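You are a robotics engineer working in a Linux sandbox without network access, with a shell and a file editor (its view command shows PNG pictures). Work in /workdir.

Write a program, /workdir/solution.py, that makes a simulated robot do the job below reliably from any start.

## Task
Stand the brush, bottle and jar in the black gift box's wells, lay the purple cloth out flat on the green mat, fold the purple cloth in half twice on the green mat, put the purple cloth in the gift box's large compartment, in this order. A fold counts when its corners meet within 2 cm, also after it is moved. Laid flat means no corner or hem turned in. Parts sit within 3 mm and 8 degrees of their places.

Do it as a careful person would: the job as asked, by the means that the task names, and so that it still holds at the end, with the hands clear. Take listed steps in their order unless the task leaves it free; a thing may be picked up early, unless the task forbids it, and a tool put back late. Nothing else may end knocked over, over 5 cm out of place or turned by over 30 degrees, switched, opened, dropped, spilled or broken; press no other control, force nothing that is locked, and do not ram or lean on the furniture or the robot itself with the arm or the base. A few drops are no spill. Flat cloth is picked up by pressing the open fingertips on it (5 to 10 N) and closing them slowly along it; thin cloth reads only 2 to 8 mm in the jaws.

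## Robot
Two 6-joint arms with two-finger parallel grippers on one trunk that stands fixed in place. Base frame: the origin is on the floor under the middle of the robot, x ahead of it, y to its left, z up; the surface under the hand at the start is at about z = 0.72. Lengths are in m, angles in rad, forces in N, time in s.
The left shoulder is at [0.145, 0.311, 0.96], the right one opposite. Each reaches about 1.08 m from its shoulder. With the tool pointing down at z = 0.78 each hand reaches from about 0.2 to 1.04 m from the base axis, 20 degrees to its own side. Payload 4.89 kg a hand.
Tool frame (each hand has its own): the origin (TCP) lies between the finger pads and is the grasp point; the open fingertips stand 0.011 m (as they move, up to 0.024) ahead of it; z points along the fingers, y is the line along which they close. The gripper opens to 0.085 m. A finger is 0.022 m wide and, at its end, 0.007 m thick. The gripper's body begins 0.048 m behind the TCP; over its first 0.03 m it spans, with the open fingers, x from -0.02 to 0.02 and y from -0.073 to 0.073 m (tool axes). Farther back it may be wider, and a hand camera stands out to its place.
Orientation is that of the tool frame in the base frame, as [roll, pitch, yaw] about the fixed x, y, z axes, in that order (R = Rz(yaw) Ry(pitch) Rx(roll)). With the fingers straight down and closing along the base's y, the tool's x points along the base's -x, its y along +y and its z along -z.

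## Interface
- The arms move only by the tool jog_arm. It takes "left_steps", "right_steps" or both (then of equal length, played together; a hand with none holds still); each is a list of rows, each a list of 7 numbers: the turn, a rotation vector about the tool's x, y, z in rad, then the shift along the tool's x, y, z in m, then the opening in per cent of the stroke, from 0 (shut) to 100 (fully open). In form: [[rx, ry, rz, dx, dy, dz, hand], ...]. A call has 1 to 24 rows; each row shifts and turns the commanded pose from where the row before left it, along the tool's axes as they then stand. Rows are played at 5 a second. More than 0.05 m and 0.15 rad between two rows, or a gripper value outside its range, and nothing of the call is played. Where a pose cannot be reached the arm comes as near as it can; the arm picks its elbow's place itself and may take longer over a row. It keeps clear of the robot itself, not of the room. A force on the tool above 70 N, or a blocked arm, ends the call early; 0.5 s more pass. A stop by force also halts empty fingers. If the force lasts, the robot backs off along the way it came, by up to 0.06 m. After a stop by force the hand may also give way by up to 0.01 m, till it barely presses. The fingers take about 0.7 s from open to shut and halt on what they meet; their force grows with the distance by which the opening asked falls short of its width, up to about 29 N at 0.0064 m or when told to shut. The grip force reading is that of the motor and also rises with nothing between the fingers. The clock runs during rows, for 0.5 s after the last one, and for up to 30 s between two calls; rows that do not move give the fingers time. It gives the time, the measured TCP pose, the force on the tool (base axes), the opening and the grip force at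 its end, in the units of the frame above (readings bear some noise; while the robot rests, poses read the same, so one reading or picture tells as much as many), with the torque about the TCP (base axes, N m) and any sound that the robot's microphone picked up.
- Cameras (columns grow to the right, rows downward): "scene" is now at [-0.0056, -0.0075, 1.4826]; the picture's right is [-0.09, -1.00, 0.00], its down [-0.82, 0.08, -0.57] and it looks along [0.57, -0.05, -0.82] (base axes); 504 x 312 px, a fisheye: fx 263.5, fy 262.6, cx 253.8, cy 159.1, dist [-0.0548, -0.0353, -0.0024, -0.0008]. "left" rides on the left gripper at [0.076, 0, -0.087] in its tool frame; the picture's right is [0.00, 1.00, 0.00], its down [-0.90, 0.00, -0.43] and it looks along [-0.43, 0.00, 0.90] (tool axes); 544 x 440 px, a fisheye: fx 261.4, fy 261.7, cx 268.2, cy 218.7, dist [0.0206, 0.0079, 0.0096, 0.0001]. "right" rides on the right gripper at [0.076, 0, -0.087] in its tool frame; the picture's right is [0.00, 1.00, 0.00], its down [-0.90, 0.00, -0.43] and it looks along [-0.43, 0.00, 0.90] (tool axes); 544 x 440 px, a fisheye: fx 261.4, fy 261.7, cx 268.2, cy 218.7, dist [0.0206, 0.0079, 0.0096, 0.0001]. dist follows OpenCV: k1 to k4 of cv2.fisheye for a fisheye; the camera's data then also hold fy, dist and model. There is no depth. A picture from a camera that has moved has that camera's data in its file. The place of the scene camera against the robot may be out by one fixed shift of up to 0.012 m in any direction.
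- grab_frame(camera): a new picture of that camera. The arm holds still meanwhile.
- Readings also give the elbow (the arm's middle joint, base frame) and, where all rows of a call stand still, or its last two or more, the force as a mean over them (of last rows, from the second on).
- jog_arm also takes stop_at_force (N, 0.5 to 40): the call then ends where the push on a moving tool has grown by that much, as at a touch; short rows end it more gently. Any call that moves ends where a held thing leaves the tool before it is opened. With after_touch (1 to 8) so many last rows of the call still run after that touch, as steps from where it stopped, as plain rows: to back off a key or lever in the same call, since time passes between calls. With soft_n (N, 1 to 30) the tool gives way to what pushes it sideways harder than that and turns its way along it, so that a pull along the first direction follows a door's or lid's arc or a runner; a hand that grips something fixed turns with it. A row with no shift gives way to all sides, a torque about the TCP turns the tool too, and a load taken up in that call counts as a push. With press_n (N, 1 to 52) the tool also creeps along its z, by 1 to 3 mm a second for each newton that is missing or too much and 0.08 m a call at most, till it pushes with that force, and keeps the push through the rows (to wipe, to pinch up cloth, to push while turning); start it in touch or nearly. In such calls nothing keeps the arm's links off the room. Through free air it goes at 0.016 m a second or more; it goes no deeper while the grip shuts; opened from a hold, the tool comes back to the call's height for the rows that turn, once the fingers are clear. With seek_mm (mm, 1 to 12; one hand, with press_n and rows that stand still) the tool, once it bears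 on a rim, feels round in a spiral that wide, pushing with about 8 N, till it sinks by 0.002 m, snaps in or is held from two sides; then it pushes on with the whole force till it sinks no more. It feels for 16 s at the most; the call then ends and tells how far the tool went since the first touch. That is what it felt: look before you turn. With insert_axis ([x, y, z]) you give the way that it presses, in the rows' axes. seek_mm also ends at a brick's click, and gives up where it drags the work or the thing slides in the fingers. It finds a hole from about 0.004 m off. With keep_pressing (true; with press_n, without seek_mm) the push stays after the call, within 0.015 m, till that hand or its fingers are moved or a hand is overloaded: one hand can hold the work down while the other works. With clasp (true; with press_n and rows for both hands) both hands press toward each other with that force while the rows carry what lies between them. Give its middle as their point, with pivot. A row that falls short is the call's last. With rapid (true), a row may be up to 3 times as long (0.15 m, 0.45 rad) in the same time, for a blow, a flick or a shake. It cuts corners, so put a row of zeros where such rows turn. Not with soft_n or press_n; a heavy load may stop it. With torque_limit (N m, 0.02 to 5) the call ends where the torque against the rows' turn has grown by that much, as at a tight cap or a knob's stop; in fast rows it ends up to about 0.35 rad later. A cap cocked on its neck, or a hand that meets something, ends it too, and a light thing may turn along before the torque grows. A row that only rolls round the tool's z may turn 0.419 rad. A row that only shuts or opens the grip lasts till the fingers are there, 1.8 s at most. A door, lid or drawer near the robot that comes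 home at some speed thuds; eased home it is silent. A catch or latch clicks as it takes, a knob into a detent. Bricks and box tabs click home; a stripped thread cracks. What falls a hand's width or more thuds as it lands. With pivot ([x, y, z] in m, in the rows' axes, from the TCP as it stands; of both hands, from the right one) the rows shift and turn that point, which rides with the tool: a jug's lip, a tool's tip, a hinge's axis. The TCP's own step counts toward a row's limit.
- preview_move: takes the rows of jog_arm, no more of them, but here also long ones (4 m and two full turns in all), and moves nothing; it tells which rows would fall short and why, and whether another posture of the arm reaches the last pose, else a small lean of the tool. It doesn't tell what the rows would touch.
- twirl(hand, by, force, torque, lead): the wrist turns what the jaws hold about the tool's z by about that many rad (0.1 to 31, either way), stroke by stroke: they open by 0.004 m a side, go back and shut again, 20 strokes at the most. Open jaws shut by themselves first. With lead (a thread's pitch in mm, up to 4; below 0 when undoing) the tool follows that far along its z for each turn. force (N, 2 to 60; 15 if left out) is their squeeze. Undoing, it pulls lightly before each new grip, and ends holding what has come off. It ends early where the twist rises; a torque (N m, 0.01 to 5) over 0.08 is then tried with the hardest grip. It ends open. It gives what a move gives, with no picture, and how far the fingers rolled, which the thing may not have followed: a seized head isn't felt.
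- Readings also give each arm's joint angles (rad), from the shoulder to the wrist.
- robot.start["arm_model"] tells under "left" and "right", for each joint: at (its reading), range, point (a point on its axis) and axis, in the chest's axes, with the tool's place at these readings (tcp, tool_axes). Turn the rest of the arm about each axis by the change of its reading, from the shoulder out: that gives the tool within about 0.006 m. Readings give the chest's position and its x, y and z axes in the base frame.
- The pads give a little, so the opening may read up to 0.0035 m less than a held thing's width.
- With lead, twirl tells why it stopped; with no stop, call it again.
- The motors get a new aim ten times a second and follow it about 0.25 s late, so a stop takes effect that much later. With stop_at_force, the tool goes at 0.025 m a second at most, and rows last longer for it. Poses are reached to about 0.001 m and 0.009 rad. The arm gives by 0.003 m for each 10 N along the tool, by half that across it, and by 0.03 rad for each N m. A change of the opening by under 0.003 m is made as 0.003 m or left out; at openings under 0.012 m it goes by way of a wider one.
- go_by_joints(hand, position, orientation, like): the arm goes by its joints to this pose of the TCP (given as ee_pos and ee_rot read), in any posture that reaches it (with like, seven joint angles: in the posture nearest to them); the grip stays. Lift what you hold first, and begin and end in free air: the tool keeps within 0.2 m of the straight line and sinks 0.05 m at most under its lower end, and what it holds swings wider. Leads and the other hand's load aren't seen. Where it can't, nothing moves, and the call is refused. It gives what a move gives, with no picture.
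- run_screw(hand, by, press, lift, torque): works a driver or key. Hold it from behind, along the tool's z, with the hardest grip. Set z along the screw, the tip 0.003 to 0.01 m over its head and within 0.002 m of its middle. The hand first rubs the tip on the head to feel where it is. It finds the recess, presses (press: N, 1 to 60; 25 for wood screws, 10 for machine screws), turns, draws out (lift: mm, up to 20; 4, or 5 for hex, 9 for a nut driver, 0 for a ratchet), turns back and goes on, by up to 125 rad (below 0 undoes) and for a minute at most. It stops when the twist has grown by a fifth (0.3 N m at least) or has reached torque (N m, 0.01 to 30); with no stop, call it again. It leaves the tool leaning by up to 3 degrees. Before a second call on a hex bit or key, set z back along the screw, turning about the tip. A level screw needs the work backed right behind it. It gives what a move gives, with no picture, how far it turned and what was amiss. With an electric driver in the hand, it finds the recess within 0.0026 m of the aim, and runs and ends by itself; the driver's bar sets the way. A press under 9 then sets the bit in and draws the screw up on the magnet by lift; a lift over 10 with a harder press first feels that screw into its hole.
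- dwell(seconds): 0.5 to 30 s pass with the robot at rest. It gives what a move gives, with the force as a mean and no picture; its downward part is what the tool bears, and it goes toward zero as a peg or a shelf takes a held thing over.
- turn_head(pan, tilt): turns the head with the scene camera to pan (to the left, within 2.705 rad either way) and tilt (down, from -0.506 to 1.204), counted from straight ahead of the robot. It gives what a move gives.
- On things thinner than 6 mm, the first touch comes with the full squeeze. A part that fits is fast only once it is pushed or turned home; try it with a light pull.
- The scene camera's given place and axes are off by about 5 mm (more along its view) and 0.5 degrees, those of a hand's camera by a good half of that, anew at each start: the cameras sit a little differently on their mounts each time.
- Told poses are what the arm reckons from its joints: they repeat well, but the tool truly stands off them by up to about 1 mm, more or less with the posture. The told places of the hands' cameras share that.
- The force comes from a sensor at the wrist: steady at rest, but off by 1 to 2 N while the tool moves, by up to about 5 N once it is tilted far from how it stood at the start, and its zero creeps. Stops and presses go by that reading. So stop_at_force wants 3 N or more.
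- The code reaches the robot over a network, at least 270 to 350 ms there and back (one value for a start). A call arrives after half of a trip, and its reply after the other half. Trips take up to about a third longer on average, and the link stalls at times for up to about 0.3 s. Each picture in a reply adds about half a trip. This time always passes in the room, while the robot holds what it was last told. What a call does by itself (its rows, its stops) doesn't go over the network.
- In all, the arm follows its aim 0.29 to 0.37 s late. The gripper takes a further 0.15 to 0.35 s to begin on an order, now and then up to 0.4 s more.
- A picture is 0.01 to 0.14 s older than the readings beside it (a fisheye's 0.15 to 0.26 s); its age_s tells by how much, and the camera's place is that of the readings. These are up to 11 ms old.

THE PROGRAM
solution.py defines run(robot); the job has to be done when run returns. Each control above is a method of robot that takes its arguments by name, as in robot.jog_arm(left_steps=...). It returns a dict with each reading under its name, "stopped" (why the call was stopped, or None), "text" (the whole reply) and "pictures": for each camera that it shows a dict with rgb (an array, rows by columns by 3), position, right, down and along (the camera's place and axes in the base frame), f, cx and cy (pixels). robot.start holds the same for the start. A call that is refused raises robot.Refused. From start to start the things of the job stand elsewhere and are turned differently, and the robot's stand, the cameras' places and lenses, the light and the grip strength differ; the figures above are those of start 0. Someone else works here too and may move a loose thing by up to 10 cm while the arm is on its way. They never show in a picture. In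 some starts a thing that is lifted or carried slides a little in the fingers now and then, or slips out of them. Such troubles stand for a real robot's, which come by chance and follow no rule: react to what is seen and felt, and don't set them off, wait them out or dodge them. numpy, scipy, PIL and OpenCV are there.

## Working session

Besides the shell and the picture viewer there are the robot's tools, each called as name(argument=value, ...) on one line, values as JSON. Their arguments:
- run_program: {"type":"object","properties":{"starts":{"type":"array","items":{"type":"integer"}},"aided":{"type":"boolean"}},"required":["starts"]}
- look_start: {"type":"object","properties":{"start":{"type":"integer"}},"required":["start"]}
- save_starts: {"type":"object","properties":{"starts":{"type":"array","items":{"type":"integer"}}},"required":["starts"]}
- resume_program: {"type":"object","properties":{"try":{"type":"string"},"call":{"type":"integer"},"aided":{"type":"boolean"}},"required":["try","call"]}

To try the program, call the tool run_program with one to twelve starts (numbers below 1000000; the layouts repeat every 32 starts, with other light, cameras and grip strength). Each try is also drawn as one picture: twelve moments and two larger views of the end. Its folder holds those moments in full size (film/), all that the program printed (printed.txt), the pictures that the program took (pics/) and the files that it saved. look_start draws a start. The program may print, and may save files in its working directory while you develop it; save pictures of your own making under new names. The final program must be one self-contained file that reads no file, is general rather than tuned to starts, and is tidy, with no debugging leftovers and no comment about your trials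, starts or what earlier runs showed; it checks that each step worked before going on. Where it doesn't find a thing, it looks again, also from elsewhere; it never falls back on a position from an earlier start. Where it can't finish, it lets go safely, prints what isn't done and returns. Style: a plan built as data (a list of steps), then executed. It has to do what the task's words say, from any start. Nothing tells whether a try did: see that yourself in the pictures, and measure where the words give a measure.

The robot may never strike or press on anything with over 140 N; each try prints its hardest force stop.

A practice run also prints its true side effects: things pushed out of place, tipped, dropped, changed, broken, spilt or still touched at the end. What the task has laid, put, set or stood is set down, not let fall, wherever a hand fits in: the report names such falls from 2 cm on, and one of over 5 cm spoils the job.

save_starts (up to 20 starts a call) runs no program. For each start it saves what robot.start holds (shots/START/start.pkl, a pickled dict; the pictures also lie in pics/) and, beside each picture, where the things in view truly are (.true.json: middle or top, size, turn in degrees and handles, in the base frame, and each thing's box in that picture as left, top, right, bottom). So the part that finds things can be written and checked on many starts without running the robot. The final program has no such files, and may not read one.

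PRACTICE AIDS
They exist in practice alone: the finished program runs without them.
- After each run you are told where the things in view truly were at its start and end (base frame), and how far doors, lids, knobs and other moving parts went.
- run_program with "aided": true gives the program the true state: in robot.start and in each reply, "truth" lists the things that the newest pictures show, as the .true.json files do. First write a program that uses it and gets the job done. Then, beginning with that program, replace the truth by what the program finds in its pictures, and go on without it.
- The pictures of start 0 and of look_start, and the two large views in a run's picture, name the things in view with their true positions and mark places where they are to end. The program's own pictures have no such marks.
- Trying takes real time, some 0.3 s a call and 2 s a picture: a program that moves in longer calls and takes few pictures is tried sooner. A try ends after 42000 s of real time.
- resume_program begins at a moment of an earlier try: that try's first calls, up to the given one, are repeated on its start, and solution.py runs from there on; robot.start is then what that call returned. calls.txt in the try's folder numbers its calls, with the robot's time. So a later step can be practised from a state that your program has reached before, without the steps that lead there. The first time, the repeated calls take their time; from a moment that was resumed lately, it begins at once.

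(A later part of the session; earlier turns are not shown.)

View /workdir/v/a.png

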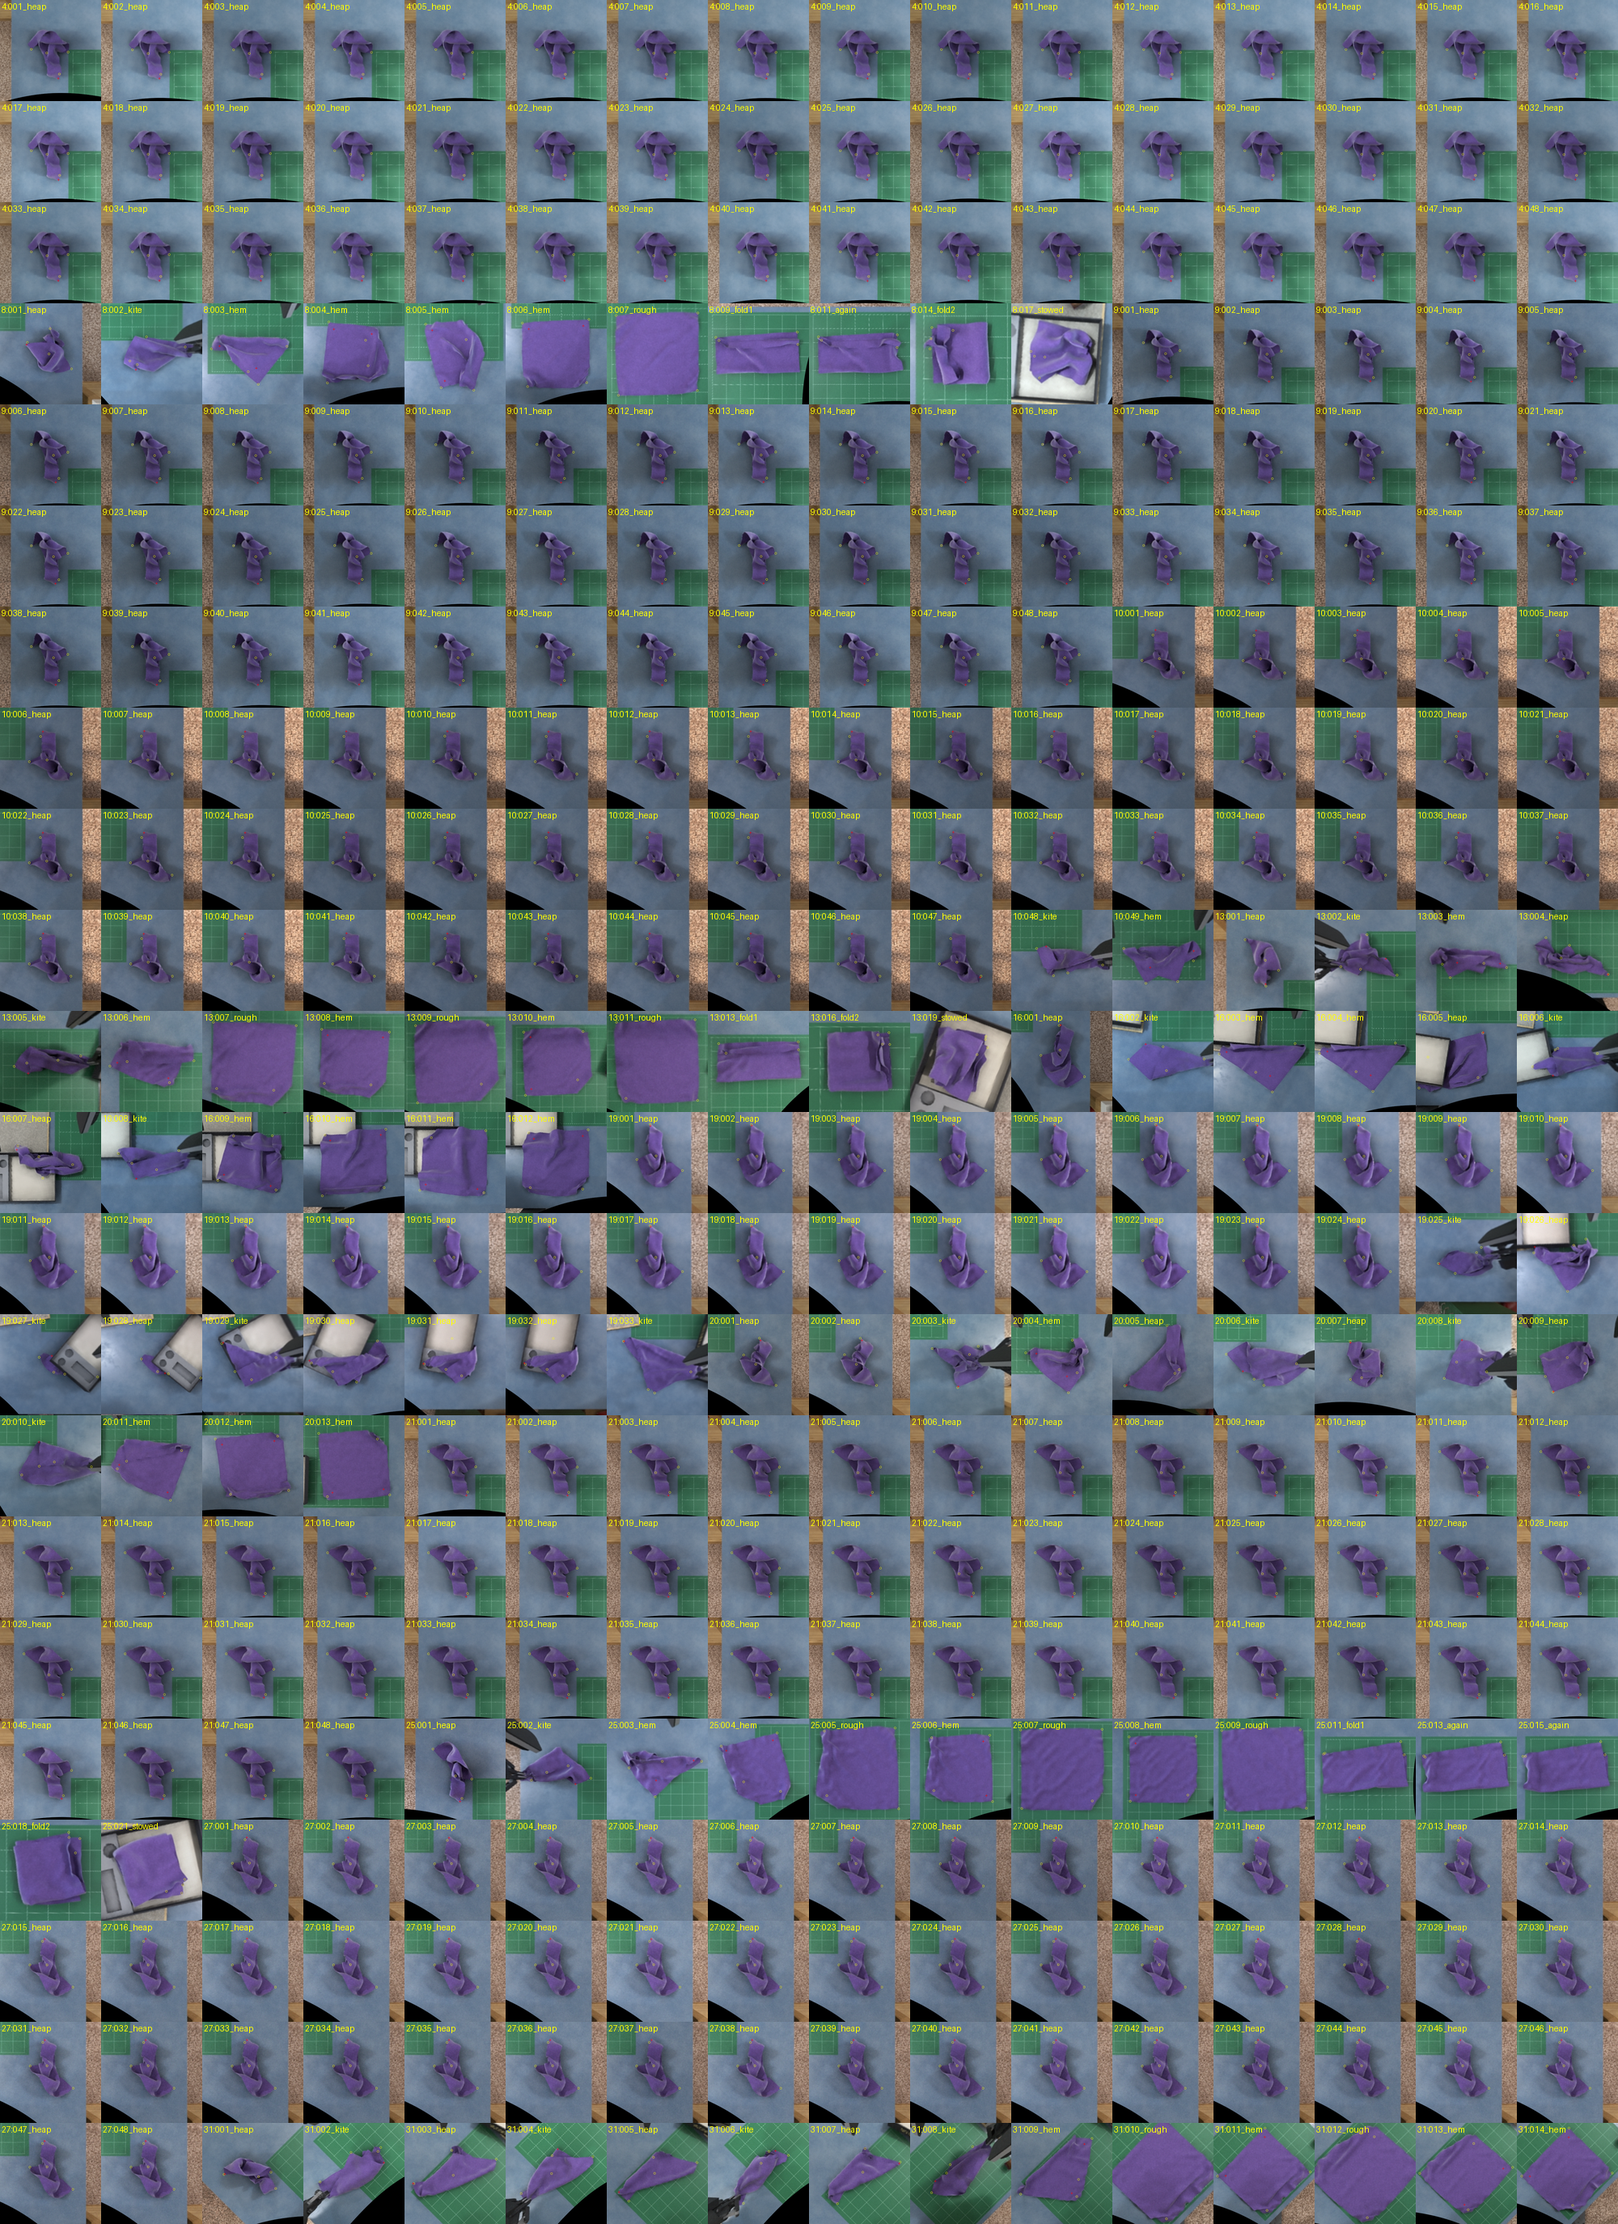

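```bash
cd /workdir; wc -l dev/*.py; cat dev/pinch.py
```

```text
    12 dev/aid.py
   209 dev/arms.py
   141 dev/base.py
   207 dev/cloth.py
   199 dev/core.py
    88 dev/dbg.py
    30 dev/e1.py
    34 dev/e10.py
    23 dev/e2.py
    51 dev/e3.py
   123 dev/e4.py
   118 dev/e5.py
   275 dev/e6.py
    37 dev/e7.py
    16 dev/e8.py
    23 dev/e9.py
    99 dev/fold.py
    19 dev/grid.py
    16 dev/mont.py
    33 dev/off.py
   308 dev/old_cloth.py
   257 dev/old_core.py
   154 dev/old_pinch.py
    78 dev/old_sheet.py
   207 dev/parts.py
   180 dev/pinch.py
   179 dev/room.py
    92 dev/sheet.py
   249 dev/things.py
  3457 total

# ---------------------------------------------------------------- hands on the cloth

# The fingers close round `place` from the width `opening`; `inward` leads from the cloth's edge into it.
Pinch = namedtuple("Pinch", "place inward opening")


def pinch_at(edge, inward, margin, opening):
    """A pinch whose outer finger stands `margin` inside the cloth's edge."""
    return Pinch(edge + (margin + opening / 2) * inward, inward, opening)


class Pincher:
    """Looks at the cloth, pinches it up, carries it and lets it go."""

    def __init__(self, room):
        self.room, self.arms = room, room.arms
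        self.seen_at = None

    def holds(self, hand):
        return self.arms.grip[hand] == 0 and self.arms.opening(hand) > 0.001 and self.arms.squeeze(hand) > 3

    def holding(self):
        return [hand for hand in HANDS if self.holds(hand)]

    def fingertips(self, hand):
        return self.arms.frame(hand)(UP * fingertip(self.arms.opening(hand)))

    def watch(self, hand, xy, height=0.33, turns=(0.0,), z=TABLE + 0.002):
        """The cloth's outline as one hand's camera shows it from above xy, or None."""
        room, arms, views = self.room, self.arms, []
        for turn in turns:
            yaw = arms.azimuth(hand, xy) + turn
            over = pose(xy + heading(yaw) * (0.066 - 0.12 * height), TABLE + height, yaw)
            room.bring({hand: over}, STROKE, staying=self.holding())
            views.append(arms.look(hand))
        return cloth_outline(views, xy, z=z)

    def find(self, near=None, **how):
        """The whole outline of the cloth, which lies free; looked for ever further afield."""
        room, xy = self.room, self.seen_at if near is None else near
        elsewhere = [room.spot(room.middle + out, along) for along in (-0.3, 0.05, 0.4) for out in (0.1, -0.12)]
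        if xy is None:
            outline = cloth_outline(room.head_views(), room.mat, 0.8, 0.004)
            xy = elsewhere.pop(0) if outline is None else outline.centre
        for _ in range(10):
            outline = self.watch(room.handiest(xy), xy, **how)
            if outline is not None and not outline.cut_off:
                self.seen_at = outline.centre
                return outline
            if outline is not None:
                xy, how["height"] = outline.centre, min(how.get("height", 0.33) + 0.05, 0.45)
            elif elsewhere:
                xy, how["height"] = elsewhere.pop(0), 0.38
        raise Trouble("the purple cloth is not in sight")

    def tips_at(self, xy, height, yaw, lean, opening):
        """The pose with the fingertips over xy, the lowest of them `height` above the table."""
        axes = frame_of(pose(xy, 0, yaw, lean)).axes
        rise = np.abs(axes[2, :2]) @ (0.011, opening / 2 + 0.007)
        place = at_height(xy, TABLE + height + rise) - axes[:, 2] * fingertip(opening)
        return pose(place, place[2], yaw, lean)

    def lean_for(self, hand, xy, height, opening=0.0):
        """How the hand must lean outward to have its fingertips there."""
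        way = unit(xy - self.arms.shoulder[hand][:2])
        return next((way * lean for lean in np.arange(0, 1.2, 0.02)
                     if self.arms.stretch(hand, self.tips_at(xy, height, 0.0, way * lean, opening)) <= 0), way * 1.2)

    def reaching(self, hand, xy, height, yaw, opening=0.0):
        """The same, leaning as the arm needs it, and higher where the gripper would meet something."""
        obstacles = self.room.obstacles()
        for extra in np.arange(0, 0.1, 0.004):
            q = self.tips_at(xy, height + extra, yaw, self.lean_for(hand, xy, height + extra, opening), opening)
            if clearance(q, opening, obstacles) > -0.003:
                break
        return q

    def pinch_poses(self, hand, pinch, turn):
        """The ways to set both fingertips down for a pinch that is to be turned later, each with its cost."""
        arms, obstacles, xy = self.arms, self.room.obstacles(), pinch.place
        for swing, side in itertools.product((0.0, -0.2, 0.2, -0.4, 0.4, -0.7, 0.7), (-1, 1)):
            yaw = arms.unwound(hand, pose(xy, TABLE, bearing(pinch.inward) + swing + side * np.pi / 2))[3]
            way = heading(yaw) * np.sign(heading(yaw) @ (xy - arms.shoulder[hand][:2]))
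            for lean in np.arange(0, 0.8, 0.04):
                q = self.tips_at(xy, self.room.floor(xy), yaw, way * lean, pinch.opening)
                if arms.stretch(hand, shifted(q, z=0.015)) <= -0.004:
                    free = clearance(q, pinch.opening, obstacles)
                    twist = max(arms.twist(hand, q), arms.twist(hand, shifted(q, yaw=turn)))
                    if free > 0 and twist < arms.ROLL - 0.1:
                        yield 2 * abs(swing) + lean + 0.15 * twist + 50 * max(0.01 - free, 0), q
                    break

    def best_poses(self, pinches, turn=0.0):
        """How awkward the pinches are at the least, and the poses for them; None if they cannot be made."""
        others = {hand: self.arms.pose(hand) for hand in self.holding() if hand not in pinches}
        best = (np.inf, None)
        for choice in itertools.product(*(self.pinch_poses(hand, pinches[hand], turn) for hand in pinches)):
            cost, poses = sum(cost for cost, _ in choice), dict(zip(pinches, (q for _, q in choice)))
            if cost < best[0]:
                apart = self.arms.apart({**poses, **others}) if len(poses) + len(others) == 2 else 1.0
                cost += 20 * max(0.04 - apart, 0)
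                if apart > 0.005 and cost < best[0]:
                    best = (cost, poses)
        return best

    def still_there(self, hand, outline, xy):
        """Whether the hand's camera shows the cloth round xy where the outline has it."""
        view, chart = self.arms.look(hand), Chart(xy, 0.07, 0.005, TABLE + 0.003)
        depth = outline.depth(chart.points[..., :2].reshape(-1, 2)).reshape(chart.size, -1)
        telling = view.shows(chart.points) & (np.abs(depth) > 0.007)
        wrong = ((view.sample(purpleness(view), chart.points) > 0) != (depth > 0))[telling]
        wrong.sum() > 3 and DBG.log("     still there", wrong.sum(), telling.sum())  # dbg
        return wrong.sum() <= 0.05 * telling.sum() + 3

    def touch_down(self, hand, force=4):
        arms = self.arms
        arms.go(hand, shifted(arms.pose(hand), z=-0.035), step=0.008, stop_at_force=force)
        return arms.pose(hand)

    def across(self, hand, inward):
        """The way from the outer finger to the inner one."""
        line = unit(self.arms.frame(hand).axes[:2, 1])
        return line * np.sign(line @ inward)

    def nip(self, hand, pinch, press):
        """Press the open fingertips on the cloth, draw the outer one to the inner and lift; True if they hold."""
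        arms, q, inward = self.arms, self.touch_down(hand), self.across(hand, pinch.inward)
        closing = [(shifted(q, inward * (pinch.opening - gap) / 2 * V["pin"], fingertip(gap) - fingertip(pinch.opening)), gap)
                   for gap in np.linspace(pinch.opening, 0, 8)]
        try:
            arms.play({hand: closing + closing[-1:] * 3}, press_n=press)
            arms.go(hand, shifted(arms.pose(hand), z=0.015), step=0.008, rest=1)
        except Slip:
            return False
        finally:  # dbg
            DBG.log("     nip", hand, q[2:].round(2), "from", pinch.opening, "holds", arms.opening(hand), self.holds(hand))  # dbg
        return self.holds(hand) and arms.opening(hand) > 0.0014

    def pinch(self, pinches, outline=None, turn=0.0, press=7, heel=0.0):
        """Take hold of the cloth, with a second and wider try for a hand that misses; `heel` lowers the outer finger."""
        arms, poses = self.arms, self.best_poses(pinches, turn)[1]
        if poses is None:
            raise Trouble("there is no room to pinch the purple cloth")
        poses = {hand: q + pose((0, 0), 0, 0, pinches[hand].inward * heel) - pose(pinches[hand].inward * heel * 0.023, 0)
                 for hand, q in poses.items()}
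        self.room.bring({hand: shifted(q, z=0.07) for hand, q in poses.items()}, STROKE, staying=self.holding())
        if outline and not all(self.still_there(hand, outline, pinches[hand].place) for hand in poses):
            raise Trouble("the purple cloth has been moved")
        arms.move({hand: [shifted(q, z=0.035), shifted(q, z=0.018)] for hand, q in poses.items()},
                  {hand: pinches[hand].opening for hand in poses}, rest=2)
        for hand, q in poses.items():
            if not self.nip(hand, pinches[hand], press):
                wider = pinches[hand]._replace(opening=pinches[hand].opening + 0.012)
                arms.set_grips({hand: wider.opening})
                arms.go(hand, shifted(q, 0.008 * wider.inward, 0.018), rest=1)
                if not self.nip(hand, wider, press + 2):
                    raise Trouble("the fingers missed the purple cloth")

    def carry(self, legs, **options):
        """Take the hands through legs of {hand: pose}, and see that they still hold the cloth."""
        self.arms.move({hand: [leg[hand] for leg in legs] for hand in legs[0]}, **options)
        if not all(self.holds(hand) for hand in legs[0]):
            raise Slip("the purple cloth slipped from the fingers")

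    def shake(self, hands):
        arms, swing = self.arms, 0.09 * self.room.out
        arms.play({hand: [(arms.within_reach(hand, shifted(arms.pose(hand), -swing * k)), 0.0) for k in (1, 0, 1, 0, 0)]
                   for hand in hands}, rapid=True)

    def let_go(self, hands, opening=0.045):
        arms = self.arms
        arms.set_grips(dict.fromkeys(hands, opening), 3)
        arms.move({hand: [shifted(arms.pose(hand), z=0.05)] for hand in hands})

    def unpinch(self, hand, inward, opening, press=4):
        """Press the fingertips down and draw the outer one away, which smooths out the pinched ridge."""
        q, inward = self.touch_down(hand, 3), self.across(hand, inward)
        opening = [(shifted(q, -inward * gap / 2, fingertip(gap) - fingertip(0)), gap) for gap in np.linspace(0.012, opening, 6)]
        self.arms.play({hand: opening + opening[-1:]}, press_n=press)
```

```bash
cd /workdir; cat dev/cloth.py dev/fold.py dev/e10.py
```

```text
# ---------------------------------------------------------------- laying the cloth out flat

class Spreader:
    """Works the cloth from a heap to lying flat on the mat.

    The corner that trails when the cloth is drawn over the table comes to lie free; taken with the next
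    corner along its hem, it lets the cloth hang open.
    """

    def __init__(self, hands):
        self.hands, self.room, self.arms = hands, hands.room, hands.arms
        self.drawn = None        # the way the cloth was last drawn over the table

    def room_round(self, offset, half):
        """How far the box and the parts keep from an oblong at that offset from the mat's middle."""
        room = self.room
        points = (room.obstacles()[:, :2] - room.mat) @ np.transpose([room.out, room.to_box])
        return (np.abs(points - offset) - half).max(1).min()

    def mat_spot(self):
        """Where on the mat the cloth's middle is to lie: clear of the box, and handy for both arms."""
        room = self.room

        def cost(offset):
            centre = room.spot(*offset)
            lean = max(length(self.hands.lean_for(hand, centre + 0.125 * (room.out + side * room.left), 0.006))
                       for hand, side in zip(HANDS, (1, -1)))
            margins = np.append(MAT / 2 - np.abs(offset) - SIDE / 2, self.room_round(offset, SIDE / 2) - 0.015)
            return 1.5 * lean ** 2 + 12 * np.maximum(0.03 - margins, 0).sum() + length(centre - room.HANDY * room.out)
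        return room.spot(*min(itertools.product(np.linspace(-0.055, 0.055, 9), np.linspace(-0.06, 0.06, 13)), key=cost))

    def work_spot(self):
        """The middle of a free stretch of table, handy for both arms."""
        room = self.room

        def cost(offset):
            centre = room.spot(*offset)
            nearest = centre[0] - 0.165 * abs(room.out[0]) - 0.15 * abs(room.left[0])
            strain = max(self.arms.stretch(hand, pose(centre + 0.15 * room.out, TABLE + 0.03)) for hand in HANDS)
            return 15 * max(0.02 - self.room_round(offset, (0.18, 0.22)), 0) + 15 * max(0.29 - nearest, 0) \
                + 5 * max(strain + 0.02, 0) + length(centre - (0.5, 0.0)) + 4 * max(abs(centre[1]) - 0.25, 0)
        outs = np.sign(room.middle) * np.linspace(0.0, 0.36, 25)
        return room.spot(*min(itertools.product(outs, np.linspace(-0.2, 0.2, 21)), key=cost))

    def turn_abreast(self, left, right):
        """The turn that brings hands at these two places side by side."""
        return wrap(bearing(self.room.left) - bearing(left[:2] - right[:2]))

    def abreast(self, xy, span, height, yaws):
        """Both hands side by side over xy."""
        return {hand: self.hands.reaching(hand, xy + side * span / 2 * self.room.left, height, yaws[hand])
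                for hand, side in zip(HANDS, (1, -1))}

    def stretch(self, xy, height):
        """Lift the cloth with both hands and draw it just taut; returns the hands' distance and their yaws."""
        arms, hands = self.arms, self.hands
        left, right = map(hands.fingertips, HANDS)
        yaws = {hand: arms.pose(hand)[3] + self.turn_abreast(left, right) for hand in HANDS}
        span = length(left - right) - 0.005
        hands.carry([{hand: shifted(arms.pose(hand), z=0.12) for hand in HANDS}, self.abreast(xy, span, height, yaws)])
        free = OTHER[self.room.box_hand]
        hands.carry([{free: self.abreast(xy, min(span + 0.3, 0.86 - span), height, yaws)[free]}], step=0.006, stop_at_force=3.5)
        taut = length(hands.fingertips("left") - hands.fingertips("right"))
        DBG.log("     span", round(span, 3), round(taut, 3)); DBG.held("taut", arms, HANDS, self.room.out)  # dbg
        return taut, yaws

    def spread(self, lead):
        """Stretch the cloth between both hands, shake it and draw it out on the free table."""
        hands, middle = self.hands, self.work_spot()
        hands.seen_at = middle + 0.03 * lead
        span, yaws = self.stretch(middle, 0.38)

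        def at(ahead, height):
            return self.abreast(middle + lead * ahead, span - 0.01, height, yaws)
        hands.carry([at(0.0, 0.38)])
        hands.shake(HANDS)
        hands.carry([at(-0.165, 0.3), at(-0.08, 0.2), at(0.11, 0.03), at(0.165, 0.01)], step=0.035)
        hands.let_go(HANDS)
        self.drawn = lead

    def lay_on_mat(self, lead):
        """Stretch the cloth by the corners of a hem and draw it out on the mat, that hem ahead."""
        room, hands = self.room, self.hands
        hands.seen_at = self.mat_spot()
        finish = hands.seen_at + lead * (SIDE / 2 - 0.03)
        span, yaws = self.stretch(finish - lead * 0.28, 0.33)

        def at(back, height):
            return self.abreast(finish - lead * back, span - 0.006, height, yaws)
        hands.carry([at(0.33, 0.29), at(0.25, 0.21), at(0.06, 0.03), at(0.0, 0.006)], step=0.03)
        for hand, side in zip(HANDS, (1, -1)) if V["unpinch"] else []:
            hands.unpinch(hand, -unit(lead + side * room.left), 0.052, V["unpinch"])
        hands.let_go(HANDS, 0.052)
        self.drawn = lead

    def trail(self, hand):
        """Let the cloth hang from one hand and draw it out on the free table, toward that hand's side."""
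        arms, hands, middle = self.arms, self.hands, self.work_spot()
        side, yaw = self.room.left * (1 if hand == "left" else -1), arms.pose(hand)[3]
        hands.seen_at = middle + 0.05 * side

        def at(ahead, height):
            return {hand: hands.reaching(hand, middle + side * ahead, height, yaw)}
        self.room.bring({}, staying=[hand])
        hands.carry([{hand: arms.raised(hand, TABLE + 0.33)}, at(-0.05, 0.47)])
        hands.shake([hand])
        hands.carry([at(-0.2, 0.39), at(-0.07, 0.28), at(0.18, 0.04), at(0.25, 0.016)])
        return side

    def take_any(self, hand, tips, outline=None, margin=0.007):
        """Pinch the first of the tips that the hand can get at."""
        pinches = [{hand: pinch_at(tip.place, tip.inward, margin, 0.042)} for tip in tips]
        self.hands.pinch(next((each for each in pinches if self.hands.best_poses(each)[1]), pinches[0]), outline)

    def take_up(self, outline, deep):
        """Take a heap with one hand, at a tip or, if `deep`, by the topmost layer further in."""
        tips = sorted(outline.tips(), key=lambda tip: 0.05 * abs(tip.angle - 1.4) - length(tip.place - outline.centre))
        DBG.state("heap", self.room, outline, marks=[tips[0].place])  # dbg
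        self.take_any(self.room.handiest(tips[0].place), tips, outline, 0.05 if deep else 0.007)

    def open_out(self, hand):
        """Trail the cloth from the hand that holds it, take its far end with the other, and spread it."""
        hands, side = self.hands, self.trail(hand)
        grip = hands.fingertips(hand)[:2]
        outline = hands.watch(OTHER[hand], grip - 0.3 * side, 0.28)
        if outline is None:
            raise Trouble("the purple cloth does not trail from the hand")
        tips = sorted(outline.tips(2.6), key=lambda tip: -length(tip.place - grip))
        shoulders = [tip for tip in tips if length(tip.place - tips[0].place) > 0.04
                     and length(tip.place - grip) > 0.72 * length(tips[0].place - grip)]
        DBG.state("kite", self.room, outline, marks=[(shoulders + tips)[0].place])  # dbg
        self.take_any(OTHER[hand], shoulders + tips)
        self.spread(self.room.out)

    def best_hem(self, outline):
        """The pinches at the ends of the likeliest hem, the way it is to lead and how doubtful it is; or None."""
        room, best = self.room, (2.4, None)
        for doubt, ends in sorted(outline.hems(), key=lambda each: each[0])[:5]:
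            behind = [0.0 if self.drawn is None else (outline.centre - end.place) @ self.drawn for end in ends]
            cost = doubt + 1.0 - (8 * max(behind) if self.drawn is not None else 4 * outline.share - 2)
            two_deep = outline.share < V["two"] and max(behind) > 0.05
            pinches = [pinch_at(end.place, end.inward, 0.045 if two_deep and back == max(behind) else V["corner"][0],
                                0.046 if two_deep else V["corner"][1]) for end, back in zip(ends, behind)]
            for lead, (left, right) in ((room.out, pinches[::-1]), (-room.out, pinches)):
                turn, held = self.turn_abreast(left.place, right.place), dict(left=left, right=right)
                if abs(turn) < 1.9 and cost < best[0]:
                    total = cost + 0.3 * (self.hands.best_poses(held, turn)[0] + abs(turn) + (not self.ends_on_mat(lead)))
                    if total < best[0]:
                        best = (total, (held, turn, lead, doubt))
        DBG.log("     best hem", round(best[0], 2), best[1] and (round(best[1][1], 2), best[1][2], round(best[1][3], 2)))  # dbg
        return best[1]

    def ends_on_mat(self, lead):
        """Whether the arms reach far enough to draw the cloth onto the mat that way."""
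        return self.room.middle > 0 or lead @ self.room.out > 0

    def on_mat(self, outline):
        offsets = (outline.points - self.room.mat) @ np.transpose([self.room.out, self.room.to_box])
        return bool((np.abs(offsets) < MAT / 2).all())

    def put_down(self):
        """Lower whatever the hands still hold of the cloth to the table, and let go."""
        arms, hands = self.arms, self.hands
        for _ in range(3):
            with contextlib.suppress(Trouble):
                high = [hand for hand in hands.holding() if arms.place(hand)[2] > TABLE + 0.07]
                if high:
                    arms.move({hand: [hands.reaching(hand, hands.fingertips(hand)[:2], 0.03, arms.pose(hand)[3])] for hand in high})
                shut = [hand for hand in HANDS if arms.grip[hand] == 0]
                if shut:
                    hands.let_go(shut)
                return

    def lay_flat(self):
        """Returns the outline of the cloth as it lies flat on the mat."""
        arms, hands = self.arms, self.hands
        self.drawn, idle, takes, slack = None, 0, 0, 0.0
        for _ in range(24):
            if DBG.now() > V["cap"]: raise SystemExit  # dbg
            try:
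                if len(hands.holding()) == 1 and arms.place(hands.holding()[0])[2] > TABLE + 0.12:
                    arms.set_grips({OTHER[hands.holding()[0]]: STROKE})
                    self.open_out(hands.holding()[0])
                self.put_down()
                outline = hands.find()
                if outline.share > 0.92 and self.on_mat(outline):
                    DBG.state("rough", self.room, outline, 0.18)  # dbg
                    if outline.gaps.max() < 0.016 + slack and outline.sides.min() > SIDE - 0.014 - slack:
                        return outline
                    slack, idle = min(slack + 0.003, 0.006), 0
                hem = self.best_hem(outline) if idle < 5 and outline.share > 0.3 else None
                if hem is None:
                    idle, takes = 0, takes + 1
                    self.take_up(outline, deep=takes % 2 == 0)
                    self.open_out(hands.holding()[0])
                    continue
                pinches, turn, lead, doubt = hem
                DBG.state("hem", self.room, outline, marks=[each.place for each in pinches.values()])  # dbg
                idle += 1
                hands.pinch(pinches, outline, turn)
                self.drawn = None
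                (self.lay_on_mat if doubt < 1.0 and outline.share > 0.55 and self.ends_on_mat(lead) else self.spread)(lead)
            except Trouble as trouble:
                DBG.log("TROUBLE", trouble)  # dbg
                continue
        raise Trouble("the purple cloth does not come flat")

# ---------------------------------------------------------------- folding and stowing the cloth

class Folder:
    """Folds the flat cloth twice and puts it in the box."""

    def __init__(self, hands):
        self.hands, self.room, self.arms = hands, hands.room, hands.arms

    def halves(self, outline, way):
        """The outline's corners as two pairs, the second further along `way`."""
        return np.split(outline.corners[np.argsort(outline.corners @ way)], 2)

    def turn_over(self, ends, peak, last):
        """Carry the pinched hem over in an arc; `ends` gives each hand's goal."""
        arms, hands = self.arms, self.hands
        starts = {hand: (hands.fingertips(hand)[:2], arms.pose(hand)[3]) for hand in ends}
        arc = ((0.15, 0.06, 0.0), (0.35, 0.95 * peak, 0.0), (0.55, peak, 0.0), (0.8, 0.055, 0.0), (1.0, last, 0.03))
        hands.carry([{hand: hands.reaching(hand, xy + share * (ends[hand] - xy), height, yaw, opening)
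                      for hand, (xy, yaw) in starts.items()} for share, height, opening in arc], step=0.02)

    def fold_once(self, outline):
        room, hands = self.room, self.hands
        near, far = (dict(zip(("right", "left"), pair[np.argsort(pair @ room.left)])) for pair in self.halves(outline, room.out))
        way = unit(sum(far.values()) - sum(near.values()))
        inward = {"left": -leftward(way), "right": leftward(way)}
        margin, opening, side, short = V["fold1"]
        hands.pinch({hand: pinch_at(near[hand] + side * inward[hand], way, margin, opening) for hand in HANDS}, outline)
        DBG.held("pinched1", self.arms, HANDS, way)  # dbg
        self.turn_over({hand: far[hand] - short * way + side * inward[hand] for hand in HANDS}, 0.1, 0.01)
        DBG.held("carried1", self.arms, HANDS, way, True)  # dbg
        hands.let_go(HANDS, 0.038)
        outline = hands.find(sum(far.values()) / 2 - way * SIDE / 4, height=0.26, turns=(-1.2, 1.2))
        DBG.log("far", {h: ((far[h] - room.mat) @ np.c_[room.out, room.to_box] * 1000).round() for h in HANDS}); DBG.state("fold1", room, outline, 0.18); DBG.folded(1, way)  # dbg
        return outline

    def fold_again(self, outline):
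        room, arms, hands = self.room, self.arms, self.hands
        hand = OTHER[room.box_hand]
        for margin, opening, press, heel in V["fold2"]:
            source, goal = (pair.mean(0) for pair in self.halves(outline, room.to_box))
            way = unit(goal - source)
            pinch = pinch_at(source, way, margin, opening)
            hands.pinch({hand: pinch}, outline, press=press, heel=heel)
            arms.go(hand, shifted(arms.pose(hand), 0.01 * way, 0.02))
            DBG.log("fold2 pinch", margin, opening, press, heel); DBG.held("pinched2", arms, [hand], way, True)  # dbg
            if arms.opening(hand) > 0.0034:
                break
            arms.go(hand, hands.reaching(hand, pinch.place + way * opening / 2 * V["pin"], 0.018, arms.pose(hand)[3]))
            hands.unpinch(hand, way, opening)
            hands.let_go([hand], opening)
            outline = hands.find(height=0.26)
            DBG.state("again", room, outline, 0.18); DBG.folded(1, room.out)  # dbg
        else:
            raise Trouble("the fingers do not get both layers")
        self.turn_over({hand: goal - way * (margin + opening - 0.003)}, 0.1, 0.014)
        DBG.held("carried2", arms, [hand], way, True)  # dbg
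        hands.let_go([hand], 0.038)
        outline = hands.find(goal - way * SIDE / 4, height=0.22, turns=(-1.2, 1.2), z=TABLE + 0.005)
        DBG.log("goal", ((goal - room.mat) @ np.c_[room.out, room.to_box] * 1000).round()); DBG.state("fold2", room, outline, 0.12); DBG.folded(2, way)  # dbg
        return outline

    def stow(self, outline):
        room, arms, hands = self.room, self.arms, self.hands
        home, centre = room.box(COMPARTMENT), outline.corners.mean(0)
        hand = min(HANDS, key=lambda hand: max(arms.stretch(hand, pose(xy, TABLE + 0.05)) for xy in (home, centre)))
        room.find_box(hand)
        home = room.box(COMPARTMENT)
        where, margin, opening, press, heel = V["stow"]
        edge = {"open": self.halves(outline, room.to_box)[1].mean(0), "spine": self.halves(outline, room.to_box)[0].mean(0),
                "first": self.halves(outline, room.out)[0].mean(0),
                "vertex": min(outline.corners, key=lambda c: c @ (room.out + room.to_box))}[where]
        way, reach = unit(edge - centre), length(edge - centre)
        hands.pinch({hand: pinch_at(edge, -way, margin, opening)}, outline, press=press, heel=heel)
        arms.go(hand, shifted(arms.pose(hand), -0.01 * way, 0.025))
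        DBG.log("stow pinch", V["stow"]); DBG.held("pinched3", arms, [hand], way, True)  # dbg
        over = margin + opening - 0.008
        hang, yaw, obstacles, options = 2 * reach - over, arms.pose(hand)[3], room.obstacles(), []
        for quarter in range(4):
            lead = heading(bearing(room.box.axes[:, 0]) + quarter * np.pi / 2 + np.pi / 4 * (where == "vertex"))
            finish = home[:2] + lead * (reach - over)
            q = hands.reaching(hand, finish, home[2] - TABLE + 0.012, 0.0, 0.03)
            turned_yaw = arms.unwound(hand, shifted(q, yaw=yaw + bearing(lead) - bearing(way)))[3]
            q = hands.reaching(hand, finish, home[2] - TABLE + 0.012, turned_yaw, 0.03)
            options.append((2 * length(q[4:]) + 0.2 * arms.twist(hand, q) + 100 * max(0.012 - clearance(q, 0.04, obstacles), 0), lead, finish, turned_yaw))
        _, lead, finish, turned_yaw = min(options, key=lambda each: each[0])
        floor, start = home[2] - TABLE, finish - lead * (hang + 0.008)
        here = hands.fingertips(hand)[:2]
        hands.carry([{hand: hands.reaching(hand, here - way * hang * 0.6, hang, yaw)},
                     {hand: hands.reaching(hand, here - way * hang * 0.6, hang + 0.13, yaw)},
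                     {hand: hands.reaching(hand, start, hang + 0.13, turned_yaw)}], step=0.025, rest=2)
        DBG.held("hanging", arms, [hand], lead, True)  # dbg
        arc = [{hand: hands.reaching(hand, start + lead * (hang + 0.008) * np.sin(angle), floor + 0.012 + hang * np.cos(angle), turned_yaw, 0.03)}
               for angle in np.linspace(0, np.pi / 2, 7)]
        hands.carry(arc, step=0.015)
        hands.seen_at = home[:2]
        hands.let_go([hand], 0.038)
        outline = hands.find(home[:2], height=0.24, turns=(-1.2, 1.2), z=home[2] + 0.005)
        DBG.log("home", ((home[:2] - room.mat) @ np.c_[room.out, room.to_box] * 1000).round(), "off lead/left", ((outline.corners.mean(0) - home[:2]) @ np.c_[lead, leftward(lead)] * 1000).round()); DBG.state("stowed", room, outline, 0.13); DBG.folded(2, lead)  # dbg

ORDER = [4, 8, 9, 10, 13, 16, 19, 20, 21, 25, 27, 31]
K = ORDER.index(START) if START in ORDER else 0
F1 = [(-0.004, 0.028, 0.015, 0.015), (-0.004, 0.038, 0.018, 0.024), (0.002, 0.038, 0.018, 0.03)]
F2 = [(-0.005, 0.042, 7, 0.08), (0.003, 0.038, 10, 0.0), (-0.005, 0.042, 10, 0.0), (0.003, 0.042, 10, 0.08)]
ST = [("spine", -0.004, 0.045, 9, 0.1), ("vertex", 0.0, 0.048, 9, 0.1), ("first", -0.004, 0.045, 9, 0.1), ("open", -0.005, 0.048, 9, 0.14)]


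def variant(k):
    return dict(pin=int(K % 3 != 2), unpinch=[4, 4, 0, 7][k % 4], two=0.53, corner=[(0.009, 0.046), (0.013, 0.042)][k // 2 % 2], cap=600,
                fold1=F1[(k + k // 3) % 3], fold2=(F2 + F2)[k % 4:k % 4 + 4], stow=ST[(k + k // 4) % 4])


V = variant(K)


def run(robot):
    room = Workplace(robot); DBG.arms = room.arms; DBG.note(robot.start); hands = Pincher(room); S = Spreader(hands); F = Folder(hands)
    room.survey(0); room.calibrate(0)
    for k in range(K, K + 30, 5):
        V.update(variant(k)); DBG.log(V)
        try:
            o = S.lay_flat()
            o = F.fold_once(o)
            o = F.fold_again(o)
            F.stow(o)
        except Trouble as t:
            DBG.log('TROUBLE', t); S.put_down()
        except SystemExit:
            S.put_down(); break
        except Exception:
            DBG.log(traceback.format_exc()); print('crash'); break
        if DBG.now() > 500: break
    DBG.log('real', time.time() - DBG.t0)
```

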